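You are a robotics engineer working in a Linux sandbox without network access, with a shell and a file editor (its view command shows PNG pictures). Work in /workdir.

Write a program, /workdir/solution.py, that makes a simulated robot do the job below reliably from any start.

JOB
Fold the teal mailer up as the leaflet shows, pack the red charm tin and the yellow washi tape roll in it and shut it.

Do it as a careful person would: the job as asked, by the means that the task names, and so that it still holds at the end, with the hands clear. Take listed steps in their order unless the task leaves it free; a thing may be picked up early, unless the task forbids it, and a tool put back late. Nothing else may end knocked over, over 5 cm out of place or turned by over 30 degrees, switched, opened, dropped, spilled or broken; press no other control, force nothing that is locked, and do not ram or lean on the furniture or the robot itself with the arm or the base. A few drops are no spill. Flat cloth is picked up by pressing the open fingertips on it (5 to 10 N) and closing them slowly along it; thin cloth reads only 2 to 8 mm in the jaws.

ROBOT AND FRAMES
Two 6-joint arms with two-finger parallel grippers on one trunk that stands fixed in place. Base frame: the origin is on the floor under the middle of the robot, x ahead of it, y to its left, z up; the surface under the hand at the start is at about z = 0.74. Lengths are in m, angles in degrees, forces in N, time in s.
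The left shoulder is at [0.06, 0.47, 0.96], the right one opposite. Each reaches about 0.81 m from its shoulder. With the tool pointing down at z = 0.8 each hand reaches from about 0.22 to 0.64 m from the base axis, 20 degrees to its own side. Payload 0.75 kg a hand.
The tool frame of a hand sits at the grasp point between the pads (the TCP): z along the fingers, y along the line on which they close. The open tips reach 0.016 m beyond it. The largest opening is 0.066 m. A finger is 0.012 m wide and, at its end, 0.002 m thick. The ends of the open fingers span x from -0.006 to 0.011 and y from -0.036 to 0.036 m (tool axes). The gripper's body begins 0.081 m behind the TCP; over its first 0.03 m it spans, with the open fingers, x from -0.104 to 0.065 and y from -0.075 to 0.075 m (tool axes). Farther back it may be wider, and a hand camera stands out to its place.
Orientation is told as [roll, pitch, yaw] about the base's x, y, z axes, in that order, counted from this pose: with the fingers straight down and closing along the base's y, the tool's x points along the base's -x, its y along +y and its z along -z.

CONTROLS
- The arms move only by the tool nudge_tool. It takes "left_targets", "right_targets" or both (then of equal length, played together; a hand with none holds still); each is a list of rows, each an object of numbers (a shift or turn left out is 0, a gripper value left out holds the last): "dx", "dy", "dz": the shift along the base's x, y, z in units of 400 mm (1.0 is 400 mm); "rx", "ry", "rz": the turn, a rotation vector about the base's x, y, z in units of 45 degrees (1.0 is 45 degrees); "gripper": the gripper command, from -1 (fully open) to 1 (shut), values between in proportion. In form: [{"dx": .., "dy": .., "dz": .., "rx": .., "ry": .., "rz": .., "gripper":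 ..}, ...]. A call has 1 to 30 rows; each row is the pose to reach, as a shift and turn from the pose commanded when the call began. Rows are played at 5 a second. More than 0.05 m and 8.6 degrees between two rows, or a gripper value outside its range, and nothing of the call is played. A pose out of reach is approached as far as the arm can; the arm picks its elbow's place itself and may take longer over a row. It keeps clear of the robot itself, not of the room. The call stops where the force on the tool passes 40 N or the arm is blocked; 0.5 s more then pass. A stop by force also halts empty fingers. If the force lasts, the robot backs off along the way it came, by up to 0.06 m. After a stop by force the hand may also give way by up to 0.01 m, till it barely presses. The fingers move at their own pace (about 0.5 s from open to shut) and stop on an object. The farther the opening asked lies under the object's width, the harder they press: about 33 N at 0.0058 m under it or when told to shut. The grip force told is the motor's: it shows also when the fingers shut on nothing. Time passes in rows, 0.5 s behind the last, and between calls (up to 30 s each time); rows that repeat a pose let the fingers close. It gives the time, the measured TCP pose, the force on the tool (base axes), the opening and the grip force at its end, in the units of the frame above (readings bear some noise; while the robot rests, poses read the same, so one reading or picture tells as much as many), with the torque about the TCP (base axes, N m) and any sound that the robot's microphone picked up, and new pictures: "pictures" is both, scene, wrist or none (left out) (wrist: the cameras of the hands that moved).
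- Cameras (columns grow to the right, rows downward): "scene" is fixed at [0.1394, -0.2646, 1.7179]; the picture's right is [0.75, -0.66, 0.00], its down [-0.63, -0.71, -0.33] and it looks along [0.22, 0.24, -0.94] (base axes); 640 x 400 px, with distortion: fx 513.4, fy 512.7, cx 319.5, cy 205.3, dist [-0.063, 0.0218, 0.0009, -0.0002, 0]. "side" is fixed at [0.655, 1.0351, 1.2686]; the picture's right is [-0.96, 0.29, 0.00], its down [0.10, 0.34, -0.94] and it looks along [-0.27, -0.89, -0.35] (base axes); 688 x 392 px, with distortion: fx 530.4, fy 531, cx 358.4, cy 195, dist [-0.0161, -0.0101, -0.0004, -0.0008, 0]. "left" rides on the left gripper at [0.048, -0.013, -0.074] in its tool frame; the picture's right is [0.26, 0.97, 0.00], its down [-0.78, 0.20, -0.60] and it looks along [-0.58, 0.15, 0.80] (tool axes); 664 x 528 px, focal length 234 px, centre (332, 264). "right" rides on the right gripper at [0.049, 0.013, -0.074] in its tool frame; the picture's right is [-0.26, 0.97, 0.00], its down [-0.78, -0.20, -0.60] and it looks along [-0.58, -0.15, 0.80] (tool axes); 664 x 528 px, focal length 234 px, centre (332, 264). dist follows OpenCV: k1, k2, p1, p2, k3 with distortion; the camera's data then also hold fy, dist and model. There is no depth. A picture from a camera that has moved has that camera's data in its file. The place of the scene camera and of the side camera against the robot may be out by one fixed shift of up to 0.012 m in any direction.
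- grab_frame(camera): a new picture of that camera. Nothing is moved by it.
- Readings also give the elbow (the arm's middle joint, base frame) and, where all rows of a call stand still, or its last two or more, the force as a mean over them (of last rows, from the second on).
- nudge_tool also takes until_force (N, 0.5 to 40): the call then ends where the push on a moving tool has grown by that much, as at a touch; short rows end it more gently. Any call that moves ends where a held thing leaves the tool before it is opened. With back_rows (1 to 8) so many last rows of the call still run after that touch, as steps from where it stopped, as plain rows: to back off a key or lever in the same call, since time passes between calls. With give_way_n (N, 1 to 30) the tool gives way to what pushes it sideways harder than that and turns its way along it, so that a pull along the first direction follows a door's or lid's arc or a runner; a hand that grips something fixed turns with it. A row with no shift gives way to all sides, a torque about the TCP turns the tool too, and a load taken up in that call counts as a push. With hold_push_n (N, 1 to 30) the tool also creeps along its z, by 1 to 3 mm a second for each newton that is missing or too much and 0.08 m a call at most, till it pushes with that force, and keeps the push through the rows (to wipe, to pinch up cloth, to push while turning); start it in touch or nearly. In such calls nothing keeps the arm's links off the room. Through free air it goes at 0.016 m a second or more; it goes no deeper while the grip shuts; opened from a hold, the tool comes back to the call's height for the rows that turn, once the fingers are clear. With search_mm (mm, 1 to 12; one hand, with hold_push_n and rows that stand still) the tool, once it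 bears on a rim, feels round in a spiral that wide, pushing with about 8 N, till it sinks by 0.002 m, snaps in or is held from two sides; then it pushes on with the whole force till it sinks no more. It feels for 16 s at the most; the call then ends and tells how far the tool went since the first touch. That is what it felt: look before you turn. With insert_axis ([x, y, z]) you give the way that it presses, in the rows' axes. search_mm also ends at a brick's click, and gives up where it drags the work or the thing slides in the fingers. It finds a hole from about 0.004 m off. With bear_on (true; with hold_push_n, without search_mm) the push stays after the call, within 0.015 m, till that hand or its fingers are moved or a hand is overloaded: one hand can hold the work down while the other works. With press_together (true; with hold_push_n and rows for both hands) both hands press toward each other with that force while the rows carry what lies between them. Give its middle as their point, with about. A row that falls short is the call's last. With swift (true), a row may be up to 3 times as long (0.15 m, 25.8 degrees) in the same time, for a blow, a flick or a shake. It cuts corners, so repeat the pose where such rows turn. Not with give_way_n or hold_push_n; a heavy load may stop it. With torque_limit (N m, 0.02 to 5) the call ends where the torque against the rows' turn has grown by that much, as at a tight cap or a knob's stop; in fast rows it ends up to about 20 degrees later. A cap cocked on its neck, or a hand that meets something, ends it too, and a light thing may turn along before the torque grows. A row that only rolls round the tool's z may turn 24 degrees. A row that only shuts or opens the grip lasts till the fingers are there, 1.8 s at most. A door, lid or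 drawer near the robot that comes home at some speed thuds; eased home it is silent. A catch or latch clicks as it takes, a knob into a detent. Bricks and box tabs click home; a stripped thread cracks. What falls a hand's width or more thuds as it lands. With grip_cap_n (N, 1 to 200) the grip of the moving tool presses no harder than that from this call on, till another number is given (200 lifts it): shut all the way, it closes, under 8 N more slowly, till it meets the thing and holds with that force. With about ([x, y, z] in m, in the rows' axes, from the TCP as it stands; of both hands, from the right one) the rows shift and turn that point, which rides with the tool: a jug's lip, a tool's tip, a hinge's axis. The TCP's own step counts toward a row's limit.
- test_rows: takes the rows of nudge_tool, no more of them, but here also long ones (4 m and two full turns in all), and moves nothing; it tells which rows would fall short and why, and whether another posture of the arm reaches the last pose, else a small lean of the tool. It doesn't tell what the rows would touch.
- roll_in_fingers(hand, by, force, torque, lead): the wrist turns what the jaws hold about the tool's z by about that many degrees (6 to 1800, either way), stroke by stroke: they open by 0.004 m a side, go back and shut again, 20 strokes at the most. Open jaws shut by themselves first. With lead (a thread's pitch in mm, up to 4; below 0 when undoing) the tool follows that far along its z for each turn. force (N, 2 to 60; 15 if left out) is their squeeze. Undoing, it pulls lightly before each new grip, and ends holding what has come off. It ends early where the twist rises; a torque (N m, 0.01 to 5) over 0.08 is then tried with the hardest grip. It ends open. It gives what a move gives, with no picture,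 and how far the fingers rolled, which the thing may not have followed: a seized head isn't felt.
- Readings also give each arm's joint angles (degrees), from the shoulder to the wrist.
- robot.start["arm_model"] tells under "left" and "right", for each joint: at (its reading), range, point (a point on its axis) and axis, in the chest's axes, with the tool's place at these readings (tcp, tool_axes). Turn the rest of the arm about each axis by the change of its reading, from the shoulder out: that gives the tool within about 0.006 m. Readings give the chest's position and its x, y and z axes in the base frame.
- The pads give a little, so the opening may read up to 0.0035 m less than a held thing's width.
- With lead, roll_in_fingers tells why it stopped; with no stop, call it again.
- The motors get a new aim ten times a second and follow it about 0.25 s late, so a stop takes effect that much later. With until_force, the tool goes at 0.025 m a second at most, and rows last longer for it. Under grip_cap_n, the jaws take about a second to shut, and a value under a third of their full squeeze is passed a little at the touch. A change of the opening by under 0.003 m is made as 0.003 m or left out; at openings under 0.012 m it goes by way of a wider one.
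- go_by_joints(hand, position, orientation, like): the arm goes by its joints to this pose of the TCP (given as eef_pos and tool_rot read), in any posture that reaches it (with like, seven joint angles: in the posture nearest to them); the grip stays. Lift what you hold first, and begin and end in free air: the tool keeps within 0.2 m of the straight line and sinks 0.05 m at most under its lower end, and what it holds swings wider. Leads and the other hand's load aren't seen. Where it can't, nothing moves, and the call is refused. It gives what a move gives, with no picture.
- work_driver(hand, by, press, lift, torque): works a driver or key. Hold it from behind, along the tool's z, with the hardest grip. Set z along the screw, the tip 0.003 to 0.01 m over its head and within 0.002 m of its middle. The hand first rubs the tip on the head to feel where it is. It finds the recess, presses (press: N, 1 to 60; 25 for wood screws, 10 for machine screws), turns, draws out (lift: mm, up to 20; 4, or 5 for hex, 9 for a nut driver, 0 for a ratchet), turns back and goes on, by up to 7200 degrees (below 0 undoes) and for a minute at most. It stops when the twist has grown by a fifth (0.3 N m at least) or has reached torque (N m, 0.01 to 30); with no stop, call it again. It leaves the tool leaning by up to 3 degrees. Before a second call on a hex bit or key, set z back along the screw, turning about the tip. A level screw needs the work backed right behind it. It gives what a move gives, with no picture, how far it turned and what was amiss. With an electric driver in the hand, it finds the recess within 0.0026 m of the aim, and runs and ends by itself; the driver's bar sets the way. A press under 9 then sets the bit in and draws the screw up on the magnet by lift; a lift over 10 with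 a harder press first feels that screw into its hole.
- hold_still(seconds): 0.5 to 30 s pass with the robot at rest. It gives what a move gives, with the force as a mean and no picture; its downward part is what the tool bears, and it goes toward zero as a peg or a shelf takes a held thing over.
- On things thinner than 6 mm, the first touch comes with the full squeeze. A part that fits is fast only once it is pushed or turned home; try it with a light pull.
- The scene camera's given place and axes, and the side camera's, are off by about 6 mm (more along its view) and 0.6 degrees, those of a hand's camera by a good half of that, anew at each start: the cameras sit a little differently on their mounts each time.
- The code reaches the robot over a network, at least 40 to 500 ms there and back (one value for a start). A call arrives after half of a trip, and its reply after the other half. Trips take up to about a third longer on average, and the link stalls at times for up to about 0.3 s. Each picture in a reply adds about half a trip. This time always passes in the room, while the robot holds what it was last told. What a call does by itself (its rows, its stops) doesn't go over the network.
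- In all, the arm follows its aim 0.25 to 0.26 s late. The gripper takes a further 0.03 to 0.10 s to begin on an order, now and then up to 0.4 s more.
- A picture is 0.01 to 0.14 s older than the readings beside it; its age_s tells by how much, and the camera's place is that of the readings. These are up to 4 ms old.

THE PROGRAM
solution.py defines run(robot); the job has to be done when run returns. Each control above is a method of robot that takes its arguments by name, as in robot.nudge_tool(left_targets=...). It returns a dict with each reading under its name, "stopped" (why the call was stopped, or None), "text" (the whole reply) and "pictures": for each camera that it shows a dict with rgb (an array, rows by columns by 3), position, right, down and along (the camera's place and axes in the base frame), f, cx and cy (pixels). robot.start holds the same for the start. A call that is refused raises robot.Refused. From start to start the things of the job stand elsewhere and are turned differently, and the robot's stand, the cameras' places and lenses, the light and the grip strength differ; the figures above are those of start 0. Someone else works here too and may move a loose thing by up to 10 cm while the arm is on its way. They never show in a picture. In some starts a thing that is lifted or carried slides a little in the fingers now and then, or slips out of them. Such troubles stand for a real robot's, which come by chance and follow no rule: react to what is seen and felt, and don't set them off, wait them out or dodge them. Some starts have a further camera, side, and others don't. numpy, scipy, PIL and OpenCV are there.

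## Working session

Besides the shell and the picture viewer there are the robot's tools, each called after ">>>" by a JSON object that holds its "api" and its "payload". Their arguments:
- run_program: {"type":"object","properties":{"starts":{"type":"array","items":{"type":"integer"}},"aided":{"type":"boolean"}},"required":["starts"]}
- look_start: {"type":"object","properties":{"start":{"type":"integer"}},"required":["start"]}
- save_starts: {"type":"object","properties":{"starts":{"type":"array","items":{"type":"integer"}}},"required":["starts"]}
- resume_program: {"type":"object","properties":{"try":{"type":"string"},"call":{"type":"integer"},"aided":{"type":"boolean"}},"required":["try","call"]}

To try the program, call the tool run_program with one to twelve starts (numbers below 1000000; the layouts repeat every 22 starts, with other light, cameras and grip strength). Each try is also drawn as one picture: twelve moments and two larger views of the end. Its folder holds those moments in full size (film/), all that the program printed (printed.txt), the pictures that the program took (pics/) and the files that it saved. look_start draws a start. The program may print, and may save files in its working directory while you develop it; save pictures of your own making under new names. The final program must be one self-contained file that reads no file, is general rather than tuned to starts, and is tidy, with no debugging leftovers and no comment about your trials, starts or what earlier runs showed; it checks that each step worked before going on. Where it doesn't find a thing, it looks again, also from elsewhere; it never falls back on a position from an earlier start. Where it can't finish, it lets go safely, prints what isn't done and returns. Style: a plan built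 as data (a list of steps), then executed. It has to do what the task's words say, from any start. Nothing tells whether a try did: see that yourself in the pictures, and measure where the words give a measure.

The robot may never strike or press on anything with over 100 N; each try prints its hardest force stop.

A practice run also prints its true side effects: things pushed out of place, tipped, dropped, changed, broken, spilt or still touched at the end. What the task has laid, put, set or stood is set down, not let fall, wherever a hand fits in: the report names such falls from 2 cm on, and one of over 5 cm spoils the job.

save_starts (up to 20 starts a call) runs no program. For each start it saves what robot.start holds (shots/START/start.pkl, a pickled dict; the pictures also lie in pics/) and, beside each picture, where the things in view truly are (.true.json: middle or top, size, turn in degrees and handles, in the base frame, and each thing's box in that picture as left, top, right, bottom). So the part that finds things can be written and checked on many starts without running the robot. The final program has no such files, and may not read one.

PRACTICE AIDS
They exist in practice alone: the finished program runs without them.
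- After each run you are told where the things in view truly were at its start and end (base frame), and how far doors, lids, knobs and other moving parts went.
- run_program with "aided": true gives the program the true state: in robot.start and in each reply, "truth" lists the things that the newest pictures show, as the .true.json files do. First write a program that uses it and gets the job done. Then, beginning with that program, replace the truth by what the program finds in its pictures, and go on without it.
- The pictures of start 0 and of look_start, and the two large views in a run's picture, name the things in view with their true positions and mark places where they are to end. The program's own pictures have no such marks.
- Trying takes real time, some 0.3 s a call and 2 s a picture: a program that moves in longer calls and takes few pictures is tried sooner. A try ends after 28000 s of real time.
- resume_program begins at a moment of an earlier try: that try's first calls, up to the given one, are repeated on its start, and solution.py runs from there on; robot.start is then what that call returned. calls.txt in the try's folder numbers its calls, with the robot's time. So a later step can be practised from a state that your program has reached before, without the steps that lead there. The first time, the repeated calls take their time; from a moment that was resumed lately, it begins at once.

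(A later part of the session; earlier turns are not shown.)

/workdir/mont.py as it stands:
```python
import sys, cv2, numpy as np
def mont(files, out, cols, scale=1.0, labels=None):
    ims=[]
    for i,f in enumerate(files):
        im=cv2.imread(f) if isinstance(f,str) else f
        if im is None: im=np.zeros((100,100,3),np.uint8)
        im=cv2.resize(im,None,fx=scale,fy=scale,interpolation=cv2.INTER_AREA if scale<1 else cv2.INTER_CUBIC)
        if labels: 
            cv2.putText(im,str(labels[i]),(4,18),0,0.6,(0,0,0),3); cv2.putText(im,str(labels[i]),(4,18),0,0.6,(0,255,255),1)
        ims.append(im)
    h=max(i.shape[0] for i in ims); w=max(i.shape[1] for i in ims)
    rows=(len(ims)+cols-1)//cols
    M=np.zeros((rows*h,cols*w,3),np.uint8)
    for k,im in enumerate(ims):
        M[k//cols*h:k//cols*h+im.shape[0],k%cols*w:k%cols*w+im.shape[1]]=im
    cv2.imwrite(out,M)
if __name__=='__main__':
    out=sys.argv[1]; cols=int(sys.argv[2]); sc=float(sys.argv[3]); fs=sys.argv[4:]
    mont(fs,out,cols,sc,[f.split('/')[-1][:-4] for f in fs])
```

```bash
cd /workdir; ls; cat lib2.py; cat e4.py; cat res.py; nproc; free -g
```

```text
an1.py
e1.py
e2.py
e3.py
e4.py
e5.py
e6.py
geo.py
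kin.py
kinlib.py
lib0.py
lib1.py
lib2.py
mont.py
pics
res.py
runs
shots
solution.py
start0
util.py
v
import numpy as np, cv2, pickle, time, os
from scipy.spatial.transform import Rotation as Rot
np.set_printoptions(precision=1, suppress=True, linewidth=200)
R0=np.diag([-1.,1.,-1.])
X,Y,Z=np.eye(3)
def rot(ax,deg): return Rot.from_rotvec(np.asarray(ax,float)*np.radians(deg)).as_matrix()
def rpy2R(r): return Rot.from_euler('xyz',r,degrees=True).as_matrix()@R0
SIDES=('left','right'); SGN={'left':1,'right':-1}
TIP=np.array([0.002,0,0.016])
SH={'left':np.array([0.06,0.47,0.96]),'right':np.array([0.06,-0.47,0.96])}
L1,L2,L3=0.3059,0.3003,0.1997
def ik(h,p,R,near=None):
    w=p-L3*R[:,2]-SH[h]; az=np.arctan2(w[1],w[0]); r=np.hypot(w[0],w[1]); d=min(np.linalg.norm(w),L1+L2-1e-6)
    a=np.arctan2(r,w[2])-np.arccos((L1**2+d**2-L2**2)/(2*L1*d))
    b=np.arctan2(r,w[2])+np.arccos((L2**2+d**2-L1**2)/(2*L2*d))
    q2=np.degrees(a)-11.31; q4=np.degrees(b)-q2
    F=rot(Z,np.degrees(az))@rot(Y,np.degrees(b))
    q5,q6,q7=Rot.from_matrix(F.T@R).as_euler('ZYZ',degrees=True); s=-SGN[h]
    q=np.array([s*np.degrees(az),q2,q4,s*q5,q6,s*q7])
    if near is None: return q
    c=[near+(x-near+180)%360-180 for x in (q,q*[1,1,1,1,-1,1]+[0,0,0,180,0,180])]
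    return min(c,key=lambda x:np.abs(x-near).sum())
def fk(h,q):
    s=-SGN[h]; A=rot(Z,s*q[0]); F=A@rot(Y,q[1]+q[2]); R=F@rot(Z,s*q[3])@rot(Y,q[4])@rot(Z,s*q[5])
    return SH[h]+A@rot(Y,q[1]+11.31)@Z*L1+F[:,2]*L2+R[:,2]*L3,R
SHORT={'front wall':'F','back wall':'B','lid':'Lid','tuck flap':'T','left front ear':'eLF','right front ear':'eRF','left back ear':'eLB','right back ear':'eRB','left outer wall':'oL','left wall top':'tL','left inner wall':'iL','right outer wall':'oR','right wall top':'tR','right inner wall':'iR','left lid wing':'wL','right lid wing':'wR'}
def ori(lean_az,lean,spin=0):
    return rot(rot(Z,lean_az)@Y,lean)@rot(Z,spin)@R0
def slerp(Ra,Rb,t): return Rot.from_rotvec(t*Rot.from_matrix(Rb@Ra.T).as_rotvec()).as_matrix()@Ra
class Bot:
    def __init__(s,robot):
        s.r=robot; s.last=robot.start; s.truth={}; s.note(s.last)
        s.sag={h:np.array([0,1.1,0.3,0,0.05,0]) for h in SIDES}
        s.band={h:np.array([0.1,0.85,0.5,0.3,0.25,0.2]) for h in SIDES}
        s.off={h:np.zeros(3) for h in SIDES}; s.cmd={}; s.aim={}; s.q={}; s.dir={}
        for h in SIDES: s.resync(h,sag=True)
        if os.path.exists('/workdir/resume.pkl') and robot.start['clock']>0:
            st=pickle.load(open('/workdir/resume.pkl','rb'))
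            for k,v in st.items(): setattr(s,k,v)
            s.note(s.last)
        else: s.frame(); s.n=0
        s.hist={}
    def keep(s):
        s.n+=1
        s.hist[s.n]=pickle.loads(pickle.dumps({k:getattr(s,k) for k in ('sag','band','off','cmd','aim','q','dir','o','M','n','truth')}))
        pickle.dump(s.hist,open('hist.pkl','wb'))
    def resync(s,h,sag=False):
        s.aim[h]=(s.pos(h),s.R(h)); s.q[h]=s.qm(h); s.dir[h]=np.zeros(6)
        s.cmd[h]=fk(h,s.q[h]-s.sag[h]) if sag else s.aim[h]
    def home(s,h,p,R):
        rpy=Rot.from_matrix(R@R0).as_euler('xyz',degrees=True); q=ik(h,p,R)
        s.note(s.r.go_by_joints(hand=h,position=list(map(float,p)),orientation=rpy.tolist(),like=np.insert(q,2,0).tolist()))
        s.resync(h); s.cmd[h]=(np.array(p,float),R); s.keep()
    def qm(s,h): return ik(h,s.pos(h),s.R(h),np.array(s.last[h+'_joint angles'])[[0,1,3,4,5,6]])
    def frame(s):
        m=s.truth['teal mailer']; s.o=np.array(m['centre'][:2]+[0.74]); s.M=rot(Z,(m['yaw']+180)%180-90)
    def note(s,rep):
        if 'left_eef_pos' in rep: s.last=rep
        s.fresh=[]
        for t in rep.get('truth',[]) or []:
            s.truth[t['name']]=t; s.fresh.append(t['name'])
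    def pos(s,h): return np.array(s.last[h+'_eef_pos'])
    def R(s,h): return rpy2R(s.last[h+'_tool_rot'])
    def tip(s,h,y=0): return s.M.T@(s.pos(h)+s.R(h)@(TIP+[0,y/1000,0])-s.o)*1000-s.off[h]
    def lag(s,h): return s.M.T@(s.pos(h)+s.R(h)@TIP-s.aim[h][0]-s.aim[h][1]@TIP)*1000
    def pose(s,h,p,R,y=0):
        R=s.M@R
        return s.o+s.M@(np.array(p,float)+s.off[h])/1000-R@(TIP+[0,y/1000,0]),R
    def show(s,tag='',hands=SIDES):
        m=s.truth['teal mailer']
        a=' '.join(f"{SHORT[n[12:]]}={s.truth[n]['now']:.0f}" for n in sorted(s.fresh) if n[12:] in SHORT and abs(s.truth[n]['now'])>1.5)
        d=s.M.T@(np.array(m['centre'])-s.o)*1000
        I=lambda v:','.join(f'{x:.0f}' for x in np.round(v)+0)
        t=' '.join(f"{h[0]}:e({I(s.lag(h))}) f({I(s.M.T@s.last[h+'_wrist_force'])})" for h in hands)
        print(f"{s.n} {tag}|{t}|box {I(d)} {m['yaw']:.0f} t{m['tilt']}|{a}")
    def play(s,paths,learn=False,**kw):
        n=max(len(p) for p in paths.values())
        paths={h:p+[p[-1]]*(n-len(p)) for h,p in paths.items()}
        for i in range(0,n,30):
            k2=dict(kw); rows={}; new={}
            if i+30<n: k2.pop('pictures',None)
            for h,path in paths.items():
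                q,dr=s.q[h],s.dir[h]; p0,Ra=s.cmd[h]; out=[]; run=np.zeros(6)
                for p,R,g in path[i:i+30]:
                    q1=ik(h,p,R,q); dq=q1-q; dr=np.clip(dr+dq/0.1,-1,1); q=q1; run=np.where(run*dq<0,dq,run+dq)
                    pc,Rc=fk(h,q-s.sag[h]+s.band[h]*dr)
                    row=dict(zip(('dx','dy','dz','rx','ry','rz'),map(float,np.r_[(pc-p0)/0.4,Rot.from_matrix(Rc@Ra.T).as_rotvec(degrees=True)/45])))
                    if g is not None: row['gripper']=float(g)
                    out.append(row)
                rows[h+'_targets']=out; new[h]=(q,dr,(pc,Rc),(p,R),run)
            rep=s.r.nudge_tool(**rows,**k2); s.note(rep)
            bad=False
            for l in rep['text'].split('\n'):
                if 'reach' in l or 'sound' in l or 'heard' in l or 'click' in l: print('  !',l)
                bad|='out of reach' in l
            for h in paths: s.q[h],s.dir[h],s.cmd[h],s.aim[h]=new[h][:4]
            if rep['stopped'] or bad:
                print('  STOPPED',rep['stopped'])
                for h in SIDES if rep['stopped'] else paths: s.resync(h)
                s.keep(); break
            if learn and i+30>=n:
                for h in paths:
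                    e=(s.qm(h)-s.q[h])*(np.abs(new[h][4])>1.0)*0.35
                    e=np.clip(e,-0.3,0.3); s.sag[h]=s.sag[h]+e; s.band[h]=np.maximum(s.band[h]-e*s.dir[h],0.05)
            s.keep()
        return rep
    def go(s,step=25,astep=6,rest=1,**kw):
        tg={h:kw.pop(h) for h in SIDES if h in kw}
        tg={h:(t if isinstance(t,list) else [t]) for h,t in tg.items()}
        N=max(len(t) for t in tg.values()); tg={h:t+[t[-1]]*(N-len(t)) for h,t in tg.items()}
        paths={h:[] for h in tg}; cur=dict(s.aim)
        for k in range(N):
            n=1; nxt={}
            for h,t in tg.items():
                w=t[k]; nxt[h]=s.pose(h,w[0],w[1],w[3] if len(w)>3 else 0)
                n=max(n,int(np.ceil(np.linalg.norm(nxt[h][0]-cur[h][0])*1000/step)),int(np.ceil(np.degrees(Rot.from_matrix(nxt[h][1]@cur[h][1].T).magnitude())/astep)))
            for h,t in tg.items():
                (p0,Ra),(p,R)=cur[h],nxt[h]; g=t[k][2] if len(t[k])>2 else None
                for j in range(1,n+1):
                    Rj=slerp(Ra,R,j/n); paths[h].append(((p0+Ra@TIP)*(1-j/n)+(p+R@TIP)*j/n-Rj@TIP,Rj,g))
                cur[h]=nxt[h]
        return s.play({h:p+[p[-1]]*rest for h,p in paths.items()},**kw)
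    def snap(s,cam):
        s.note(s.r.grab_frame(camera=cam)); s.keep()
    def park(s):
        for h in SIDES: s.home(h,np.array([0.33,SGN[h]*0.25,0.95]),R0)
def run(robot):
    b=Bot(robot); b.park(); b.snap('scene')
    RL=ori(90,15); RR=ori(-90,12); yy=-33
    b.go(left=((0,30,20),RL,1),right=((0,-226,60),RR,-1,yy),learn=True)
    b.go(left=((0,30,-8),RL,1),right=((0,-226,20),RR,-1,yy),step=7); b.frame()
    b.go(right=((0,-224,-4),RR,-1,yy),step=6); b.show('touch'); b.off['right'][2]+=b.tip('right',yy)[2]
    def J(): print('     dq',b.qm('right')-b.q['right'],b.dir['right'],b.qm('left')-b.q['left'])
    def arc(a,r): return ((0,-88-r*np.cos(np.radians(a)),r*np.sin(np.radians(a))),RR,-1,yy)
    b.go(right=((0,-197,-1),RR,-1,yy),step=4); b.show('in'); J()
    for a in (3,6,10,15,20,30,40,50):
        b.go(right=arc(a,109),step=4); b.show(f'a {a}',['right']); J()
    b.snap('side')
    b.go(right=arc(50,160),step=15); b.show('release',[]); b.snap('side')
    b.go(right=[((0,-240,60),RR,-1,yy),((0,-230,8),RR,-1,yy)]); 
    b.go(right=((0,-228,1),RR,-1,yy),step=4); b.show('down',['right'])
    for v,z in ((-200,2),(-180,10),(-150,30),(-120,45),(-90,45)):
        b.go(right=((0,v,z),RR,-1,yy),step=8); b.show(f'v {v}',['right']); J()
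    b.snap('side')
    b.go(right=((0,-220,45),RR,-1,yy),step=15); b.show('release',[]); b.snap('side')
import pickle,sys
pickle.dump(pickle.load(open(f'/workdir/runs/{sys.argv[1]}/hist.pkl','rb'))[int(sys.argv[2])],open('/workdir/resume.pkl','wb'))
2
               total        used        free      shared  buff/cache   available
Mem:               3           0           3           0           0           3
Swap:              0           0           0
```

View /workdir/start0/pics/000_scene.png

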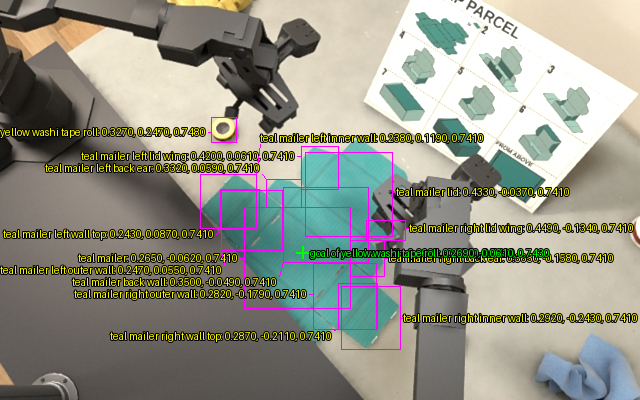

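```bash
cd /workdir; cat an1.py | head -40; cat kin.py | head -50; cat util.py; cat geo.py | head -40; ls v runs; cat e6.py
```

```text
import pickle,numpy as np,cv2
from kin import *
np.set_printoptions(precision=2,suppress=True,linewidth=200)
img=np.full((4*200,6*300,3),255,np.uint8)
for ri,run in enumerate(['runs/010_start4','runs/010_start9']):
    LOG,_=pickle.load(open(run+'/log.pkl','rb'))
    for h in ('left','right'):
        log=[e for e in LOG if e['h']==h]
        # fit a constant command offset and joint stiffness
        from scipy.optimize import least_squares
        QM=np.array([ik(h,*e['p'])[0] for e in log]); TAU=np.array([jac(h,q).T@np.r_[e['f'],e['m']] for q,e in zip(QM,log)])
        def QCf(x): return np.array([ik(h,e['cmd'][0]+x[:3]/1000,e['cmd'][1]@Rot.from_rotvec(x[3:6],degrees=True).as_matrix())[0] for e in log])
        def res(x): return (QM-QCf(x)-TAU*x[6:12]).ravel()
        s=least_squares(res,np.zeros(12),loss='soft_l1',f_scale=0.2); x=s.x
        print(run,h,'bad',sum(bool(e['bad']) for e in log),'off',x[:6],'kp',57.3/x[6:],'rms',res(x).reshape(-1,6).std(0))
        QC=QCf(x); d=np.diff(QC,axis=0); err=(QM-QC)[1:]
        for j in range(6):
            m=(np.abs(d[:,j])>2)
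            p=m&(d[:,j]>0); n=m&(d[:,j]<0)
            print('  j',j,'+: %.2f±%.2f  -: %.2f±%.2f'%(err[p,j].mean(),err[p,j].std(),err[n,j].mean(),err[n,j].std()),' tau +: %.2f±%.2f -: %.2f±%.2f'%(TAU[1:][p,j].mean(),TAU[1:][p,j].std(),TAU[1:][n,j].mean(),TAU[1:][n,j].std()))
            col=(0,0,255) if h=='left' else (255,0,0)
            for a,e,t in zip(d[:,j],err[:,j],TAU[1:,j]):
                cv2.circle(img,(int(j*300+150+np.clip(a,-14,14)*10),int(ri*400+100-e*70)),2,col,-1)
                cv2.circle(img,(int(j*300+150+t/TAU[:,j].std()*50),int(ri*400+300-e*70)),2,col,-1)
            for yy in (100,300,500,700): cv2.line(img,(j*300,yy),(j*300+290,yy),(0,0,0))
            cv2.line(img,(j*300+150,0),(j*300+150,800),(0,0,0))
cv2.imwrite('v/a.png',img)
import numpy as np
from scipy.spatial.transform import Rotation as Rot
R0=np.diag([-1.,1.,-1.])
def rot(ax,deg):
    ax=np.asarray(ax,float); return Rot.from_rotvec(ax/np.linalg.norm(ax)*np.radians(deg)).as_matrix()
def rpy2R(r): return Rot.from_euler('xyz',r,degrees=True).as_matrix()@R0
SH={'left':np.array([0.06,0.47,0.96]),'right':np.array([0.06,-0.47,0.96])}
L1,L2,L3=0.3059,0.3003,0.1997
def ik(h,p,R):
    """joint angles (q1,q2,q4,q5,q6,q7) with q6>=0, and wrist distance"""
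    w=p-L3*R[:,2]-SH[h]; az=np.arctan2(w[1],w[0]); r=np.hypot(w[0],w[1]); d=np.linalg.norm(w)
    dd=min(d,L1+L2-1e-6)
    a=np.arctan2(r,w[2])-np.arccos((L1**2+dd**2-L2**2)/(2*L1*dd))
    b=np.arctan2(r,w[2])+np.arccos((L2**2+dd**2-L1**2)/(2*L2*dd))
    q2=np.degrees(a)-11.31; q4=np.degrees(b)-q2
    F=rot([0,0,1],np.degrees(az))@rot([0,1,0],np.degrees(b))
    q5,q6,q7=Rot.from_matrix(F.T@R).as_euler('ZYZ',degrees=True)
    s=-1 if h=='left' else 1
    return np.array([s*np.degrees(az),q2,q4,s*q5,q6,s*q7]),d
if __name__=='__main__':
    np.set_printoptions(precision=1,suppress=True)
    print(ik('left',np.array([0.3364,0.106,0.9892]),rpy2R([0.8,0.5,-0.2])))
    print(ik('right',np.array([0.4363,-0.0681,0.903]),rpy2R([3.0,-52.7,88.6])))
    print(ik('right',np.array([0.489,0.0231,0.9016]),rpy2R([0.3,-28.5,0.3])))
    print(ik('left',np.array([0.3488,0.1324,0.7578]),rpy2R([0.4,-.5,0.1])))
def chain(h,q):
    """axes, points, tcp, R for joints q (6)"""
    s=-1 if h=='left' else 1
    A=rot([0,0,1],s*q[0]); y=A[:,1]; o=SH[h]
    e=o+A@rot([0,1,0],q[1]+11.31)@np.array([0,0,L1])
    F=A@rot([0,1,0],q[1]+q[2]); w=e+F[:,2]*L2
    G=F@rot([0,0,1],s*q[3]); H=G@rot([0,1,0],q[4]); R=H@rot([0,0,1],s*q[5])
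    return np.array([[0,0,s],y,y,s*F[:,2],G[:,1],s*H[:,2]]),np.array([o,o,e,w,w,w]),w+L3*R[:,2],R
def jac(h,q):
    ax,pt,p,R=chain(h,q); return np.vstack([np.cross(ax,p-pt).T,ax.T])
import json, cv2, numpy as np, glob, pickle
from mont import mont
def loadpic(base):
    c=json.load(open(base+'.json'))
    c={k:(np.array(v) if isinstance(v,list) else v) for k,v in c.items()}
    c['rgb']=cv2.imread(base+'.png')[:,:,::-1].copy()
    return c
def project(c,P):
    P=np.asarray(P,float); d=P-c['position']
    z=d@c['along']; x=d@c['right']/z; y=d@c['down']/z
    if 'dist' in c:
        k1,k2,p1,p2,k3=c['dist']; r2=x*x+y*y; s=1+r2*(k1+r2*(k2+r2*k3))
        x,y=x*s+2*p1*x*y+p2*(r2+2*x*x), y*s+p1*(r2+2*y*y)+2*p2*x*y
    return np.stack([c['f']*x+c['cx'],c.get('fy',c['f'])*y+c['cy']],-1)
def topdown(c,z=0.743,x0=0.05,x1=0.85,y0=-0.6,y1=0.6,res=0.002):
    xs=np.arange(x1,x0,-res); ys=np.arange(y1,y0,-res)
    X,Y=np.meshgrid(xs,ys,indexing='ij')
    uv=project(c,np.stack([X,Y,np.full_like(X,z)],-1)).astype(np.float32)
    return cv2.remap(c['rgb'],uv[...,0],uv[...,1],cv2.INTER_CUBIC)
def truth(i):
    T={}
    for f in glob.glob(f'shots/{i}/pics/*.true.json'):
        for t in json.load(open(f))['things']: T[t['name']]=t
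    return T
import json,glob,numpy as np,collections
acc=collections.defaultdict(lambda: collections.defaultdict(list))
for i in range(22):
    T={}
    for f in glob.glob(f'shots/{i}/pics/*.true.json'):
        for t in json.load(open(f))['things']: T[t['name']]=t
    m=T['teal mailer']; c=np.array(m['centre'])
    a=np.array(T['teal mailer left inner wall']['centre'])-np.array(T['teal mailer right inner wall']['centre']) if 'teal mailer left inner wall' in T and 'teal mailer right inner wall' in T else None
    if a is None: continue
    v=a/np.linalg.norm(a); u=np.array([v[1],-v[0],0]); R=np.array([u,v,[0,0,1]])
    for n,t in T.items():
        if 'mailer' not in n: continue
        for k in ('centre','pivot','top'):
            if k in t: acc[n][k].append(R@(np.array(t[k])-c))
        if 'handles' in t: acc[n]['h'].append(R@(np.array(t['handles'][0])-c))
        if 'axis' in t: acc[n]['axis'].append(R@np.array(t['axis'])/1000); acc[n]['so'].append(np.array(t['shut_open']+[t['now']])/1000)
for n,d in sorted(acc.items()):
    print(n,{k:np.round(np.mean(v,0)*1000,1).tolist() for k,v in d.items()})
runs:
003_start16
004_start19
005_start19
006_start19
007_start19
008_start19
009_start4
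009_start9
010_start4
010_start9
011_start4
012_start26
012_start4
012_start48
013_start4

v:
a.png
b.png
def run(robot):
    b=Bot(robot); o,M=b.o,b.M
    rng=np.random.default_rng(int(b.last['left_eef_pos'][0]*1e4)); log=[]
    park={'left':np.array([0.33,0.36,0.95]),'right':np.array([0.33,-0.36,0.95])}
    for h in SIDES:
        b.note(robot.go_by_joints(hand=h,position=park[h].tolist(),orientation=[0,0,0])); b.cmd[h]=(park[h],R0)
    b.snap('scene')
    def good(h,w):
        p,R=b.pose(h,w[0],w[1]); p0,Ra=b.cmd[h]; rv=Rot.from_matrix(R@Ra.T).as_rotvec()
        for t in np.linspace(0,1,12)[1:]:
            q,d=ik(h,p0+(p-p0)*t,Rot.from_rotvec(rv*t).as_matrix()@Ra)
            if d>0.585 or q[1]>66 or q[4]<15 or q[4]>115 or abs(q[3])>150 or abs(q[5])>160: return False
        return True
    for h,s in (('left',1),('right',-1)):
        v=np.array([20,s*150,120,0,0,0.])
        for k in range(48):
            sc=[1,0.3,1,0.1][k%4]
            for _ in range(200):
                u=v+sc*rng.normal(size=6)*[40,70,30,20,15,50]
                u=np.clip(u,[-10,-40 if s>0 else -200,35,-10,-10,-100],[130,200 if s>0 else 40,130,50,25,100])
                w=(u[:3],rot(X,-s*u[3])@rot(Y,u[4])@rot(Z,u[5])@R0,-1)
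                if good(h,w): break
            v=u
            r=b.go(step=[30,15,5][k%3],astep=[7,5,3][k%3],**{h:w},**({'pictures':'wrist'} if k%2==0 else {}))
            log.append(dict(h=h,cmd=b.cmd[h],q=r[h+'_joint angles'],p=(b.pos(h),b.R(h)),bad='out of reach' in r['text'] or r['stopped'],f=r[h+'_wrist_force'],m=r[h+'_moment'],pic=r['pictures'].get(h) if r.get('pictures') else None))
        b.note(robot.go_by_joints(hand=h,position=park[h].tolist(),orientation=[0,0,0])); b.cmd[h]=(park[h],R0)
    pickle.dump((log,b.truth),open('log.pkl','wb'))
    R=rot(Z,0)@R0
    b.go(left=((0,60,30),R,1)); b.show('above')
    b.go(left=((0,60,-6),R,1),step=5); b.show('press')
    for k in range(2):
        b.play({'left':[(*b.cmd['left'],None)]*3,'right':[(b.cmd['right'][0]+[0,0,0.01],R0,None)]*3}); b.show('both')
    for k in range(2):
        b.shift('right',(0,0,10),3); b.show('right only')
    b.shift('left',(0,0,0),3); b.show('left again')
    b.go(left=((0,60,30),R,1)); b.show('above')
```

```bash
cd /workdir; python3 an1.py | grep -v '^  j'; python3 geo.py; cat runs/013_start4/printed.txt
```

```text
runs/010_start4 left bad 0 off [ 0.07  0.75 -1.48  0.02 -0.06 -0.13] kp [1014.48  204.99  294.7    96.28 -460.29  175.04] rms [0.16 0.92 0.31 0.34 0.31 0.25]
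runs/010_start4 right bad 0 off [-0.54 -0.53 -0.18  0.11 -0.01  0.05] kp [ 640.13   73.91  220.9   374.47 -444.84  -80.76] rms [0.17 0.89 0.26 0.5  0.33 0.48]
runs/010_start9 left bad 0 off [-0.32  0.63 -0.62 -0.01  0.04 -0.18] kp [-8741.02    73.77   225.45   398.79 -1073.53  -366.5 ] rms [0.17 0.78 0.27 0.4  0.35 0.39]
runs/010_start9 right bad 0 off [-0.4  -1.2  -2.33  0.12  0.24  0.18] kp [3352.02  382.36  321.78  222.18 -663.12   88.71] rms [0.27 0.65 0.27 0.4  0.3  0.53]
teal mailer {'centre': [0.0, 0.0, 0.0]}
teal mailer back wall {'centre': [86.1, -0.2, 0.0], 'pivot': [56.5, -0.2, 0.0], 'axis': [0.0, -1.0, 0.0], 'so': [90.0, 0.0, 0.0]}
teal mailer front wall {'centre': [-85.6, 0.1, 0.0], 'pivot': [-56.6, -0.0, 0.0], 'axis': [-0.0, 1.0, 0.0], 'so': [90.0, 0.0, 0.0]}
teal mailer inside {'top': [4.0, -0.1, 2.0]}
teal mailer left back ear {'centre': [84.6, 109.7, 0.0], 'pivot': [86.8, 84.8, 0.0], 'h': [80.8, 129.4, 0.0], 'axis': [1.0, 0.0, 0.0], 'so': [90.0, 0.0, 0.0]}
teal mailer left front ear {'centre': [-84.7, 109.8, 0.0], 'pivot': [-86.9, 84.8, 0.0], 'h': [-80.8, 129.1, 0.0], 'axis': [1.0, 0.0, 0.0], 'so': [90.0, 0.0, 0.0]}
teal mailer left inner wall {'centre': [-0.0, 182.9, 0.0], 'pivot': [-0.0, 153.9, 0.0], 'h': [-0.0, 204.2, 0.0], 'axis': [1.0, 0.0, 0.0], 'so': [90.0, 0.0, 0.0]}
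teal mailer left lid wing {'centre': [171.3, 98.5, 0.0], 'pivot': [168.7, 76.8, 0.0], 'h': [182.9, 118.9, 0.0], 'axis': [1.0, 0.0, 0.0], 'so': [90.0, 0.0, 0.0]}
teal mailer left outer wall {'centre': [0.0, 117.7, 0.0], 'pivot': [-0.0, 88.2, 0.0], 'axis': [1.0, 0.0, 0.0], 'so': [90.0, 0.0, 0.0]}
teal mailer left wall top {'centre': [-0.0, 150.7, 0.0], 'pivot': [-0.1, 147.2, 0.0], 'axis': [1.0, 0.0, 0.0], 'so': [90.0, 0.0, 0.0]}
teal mailer lid {'centre': [170.5, -0.4, 0.0], 'pivot': [115.5, -0.4, 0.0], 'axis': [-0.0, -1.0, 0.0], 'so': [90.0, 0.0, 0.0]}
teal mailer right back ear {'centre': [84.7, -109.9, 0.0], 'pivot': [86.7, -85.0, 0.0], 'h': [80.8, -129.5, 0.0], 'axis': [-1.0, -0.0, 0.0], 'so': [90.0, 0.0, 0.0]}
teal mailer right front ear {'centre': [-84.7, -109.9, 0.0], 'pivot': [-86.8, -84.9, 0.0], 'h': [-80.8, -129.4, 0.0], 'axis': [-1.0, -0.0, 0.0], 'so': [90.0, 0.0, 0.0]}
teal mailer right inner wall {'centre': [-0.0, -183.2, 0.0], 'pivot': [0.0, -154.3, 0.0], 'h': [-0.0, -204.5, 0.0], 'axis': [-1.0, -0.0, 0.0], 'so': [90.0, 0.0, 0.0]}
teal mailer right lid wing {'centre': [171.3, -98.5, 0.0], 'pivot': [168.9, -77.1, 0.0], 'h': [183.0, -119.1, 0.0], 'axis': [-1.0, -0.0, 0.0], 'so': [90.0, 0.0, 0.0]}
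teal mailer right outer wall {'centre': [0.1, -118.2, 0.0], 'pivot': [0.0, -88.4, 0.0], 'axis': [-1.0, -0.0, 0.0], 'so': [90.0, 0.0, 0.0]}
teal mailer right wall top {'centre': [-0.1, -151.0, 0.0], 'pivot': [0.1, -147.4, 0.0], 'axis': [-1.0, -0.0, 0.0], 'so': [90.0, 0.0, 0.0]}
teal mailer tuck flap {'centre': [251.6, -1.0, 0.0], 'pivot': [225.3, -0.7, 0.0], 'h': [269.7, -0.5, 0.0], 'axis': [-0.0, -1.0, 0.0], 'so': [90.0, 0.0, 0.0]}
6 touch|l:e(4,-6,12) f(-8,12,21) r:e(-2,0,3) f(-2,-3,13)|box 1,-1,1 -91 t0|
7 in|l:e(5,-6,12) f(-7,10,21) r:e(6,-13,0) f(-8,-15,15)|box 1,-1,1 -91 t0|
     dq [-1.6 -0.3  0.3 -0.8  1.2  1.1] [ 1.  1. -1. -1.  1.  1.] [-0.  -1.  -0.7  0.2  0.5  0.1]
8 a 3|r:e(6,-11,-3) f(0,-6,-7)|box 1,-1,1 -90 t0|
     dq [-1.2  0.2  0.1 -1.2  0.7 -0. ] [ 1. -1. -1. -1.  1.  1.] [-0.  -1.  -0.8  0.2  0.6  0.2]
9 a 6|r:e(6,-11,-3) f(0,-4,-6)|box 1,-1,1 -90 t0|iR=2 oR=2 tR=2
     dq [-1.2  0.2  0.1 -1.2  0.6  0.1] [ 1. -1. -1. -1.  1.  1.] [-0.  -1.  -0.8  0.2  0.6  0.2]
10 a 10|r:e(6,-11,-2) f(-1,-6,-6)|box 1,-1,1 -90 t0|iR=5 oR=3 tR=5
     dq [-1.2  0.   0.1 -1.3  0.7  0.2] [ 1. -1. -1. -1.  1.  1.] [-0.  -1.  -0.8  0.2  0.6  0.2]
11 a 15|r:e(6,-10,-1) f(0,-6,-4)|box 1,-1,1 -90 t0|iR=9 oR=4 tR=9
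     dq [-1.1 -0.   0.1 -1.3  0.6  0.2] [ 1. -1. -1. -1.  1.  1.] [-0.  -1.  -0.8  0.2  0.6  0.2]
12 a 20|r:e(6,-10,-1) f(2,-5,-4)|box 1,-1,1 -90 t0|iR=11 oR=6 tR=12
     dq [-1.2 -0.1  0.2 -1.   0.5 -0.2] [ 1. -1. -1. -1.  1.  1.] [-0.  -1.  -0.8  0.2  0.6  0.2]
13 a 30|r:e(6,-9,1) f(2,-3,-5)|box 1,-1,1 -91 t0|iR=14 oR=13 tR=15
     dq [-1.1 -0.3  0.3 -0.7  0.4 -0.2] [ 1. -1. -1. -1.  1.  1.] [-0.  -1.  -0.8  0.2  0.6  0.2]
14 a 40|r:e(0,-1,0) f(0,-1,-6)|box 1,-2,1 -91 t0|iR=-2 tR=3
     dq [-0.  -0.1  0.2 -0.3  0.   0.1] [ 1. -1. -1. -1.  1.  1.] [-0.  -1.  -0.8  0.1  0.5  0.3]
15 a 50|r:e(-1,-1,-1) f(-5,-7,0)|box 1,-2,1 -91 t0|iR=-2 tR=3
     dq [ 0.2 -0.2  0.5 -0.4 -0.5  0.3] [ 1.  1. -1. -1.  1.  1.] [-0.  -0.9 -0.9  0.2  0.4  0.1]
17 release||box 2,-2,1 -91 t0|iR=-2 tR=3
20 down|r:e(0,0,0) f(-5,-5,4)|box 2,-2,1 -91 t0|iR=-2 tR=3
21 v -200|r:e(1,-8,-2) f(-9,-13,5)|box 2,-2,1 -90 t0|iR=-2 tR=2
     dq [-0.7  0.   0.4 -0.8  0.7  0.3] [ 1.  1. -1. -1.  1.  1.] [-0.  -0.9 -1.   0.2  0.5  0.2]
  STOPPED stopped in row 4 (left hand): the force on the tool passed its limit at 40 N (the readings are from after the stop); the commanded pose is now the measured one
22 v -180|r:e(0,0,0) f(5,6,1)|box 5,3,2 -89 t0|tR=3
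     dq [0. 0. 0. 0. 0. 0.] [0. 0. 0. 0. 0. 0.] [0. 0. 0. 0. 0. 0.]
23 v -150|r:e(2,1,7) f(-6,-7,2)|box 5,7,2 -90 t0|tR=4
     dq [-0.  -0.9  0.2 -0.  -0.2 -0.4] [ 1.  1. -1. -1.  1.  1.] [-0.  -0.   0.1 -0.  -0.1 -0.2]
24 v -120|r:e(2,2,7) f(-6,-8,1)|box 5,7,2 -90 t0|tR=4
     dq [-0.  -0.9  0.2  0.1 -0.3 -0.2] [ 1.  1. -1. -1.  1.  1.] [-0.   0.   0.1 -0.  -0.2 -0.1]
25 v -90|r:e(1,0,7) f(-6,-9,1)|box 5,7,2 -90 t0|tR=4
     dq [-0.  -1.   0.6 -0.  -0.5 -0.2] [ 1.  1. -1. -1.  1.  1.] [-0.   0.   0.1  0.1 -0.1 -0.2]
27 release||box 5,7,2 -90 t0|tR=4
```

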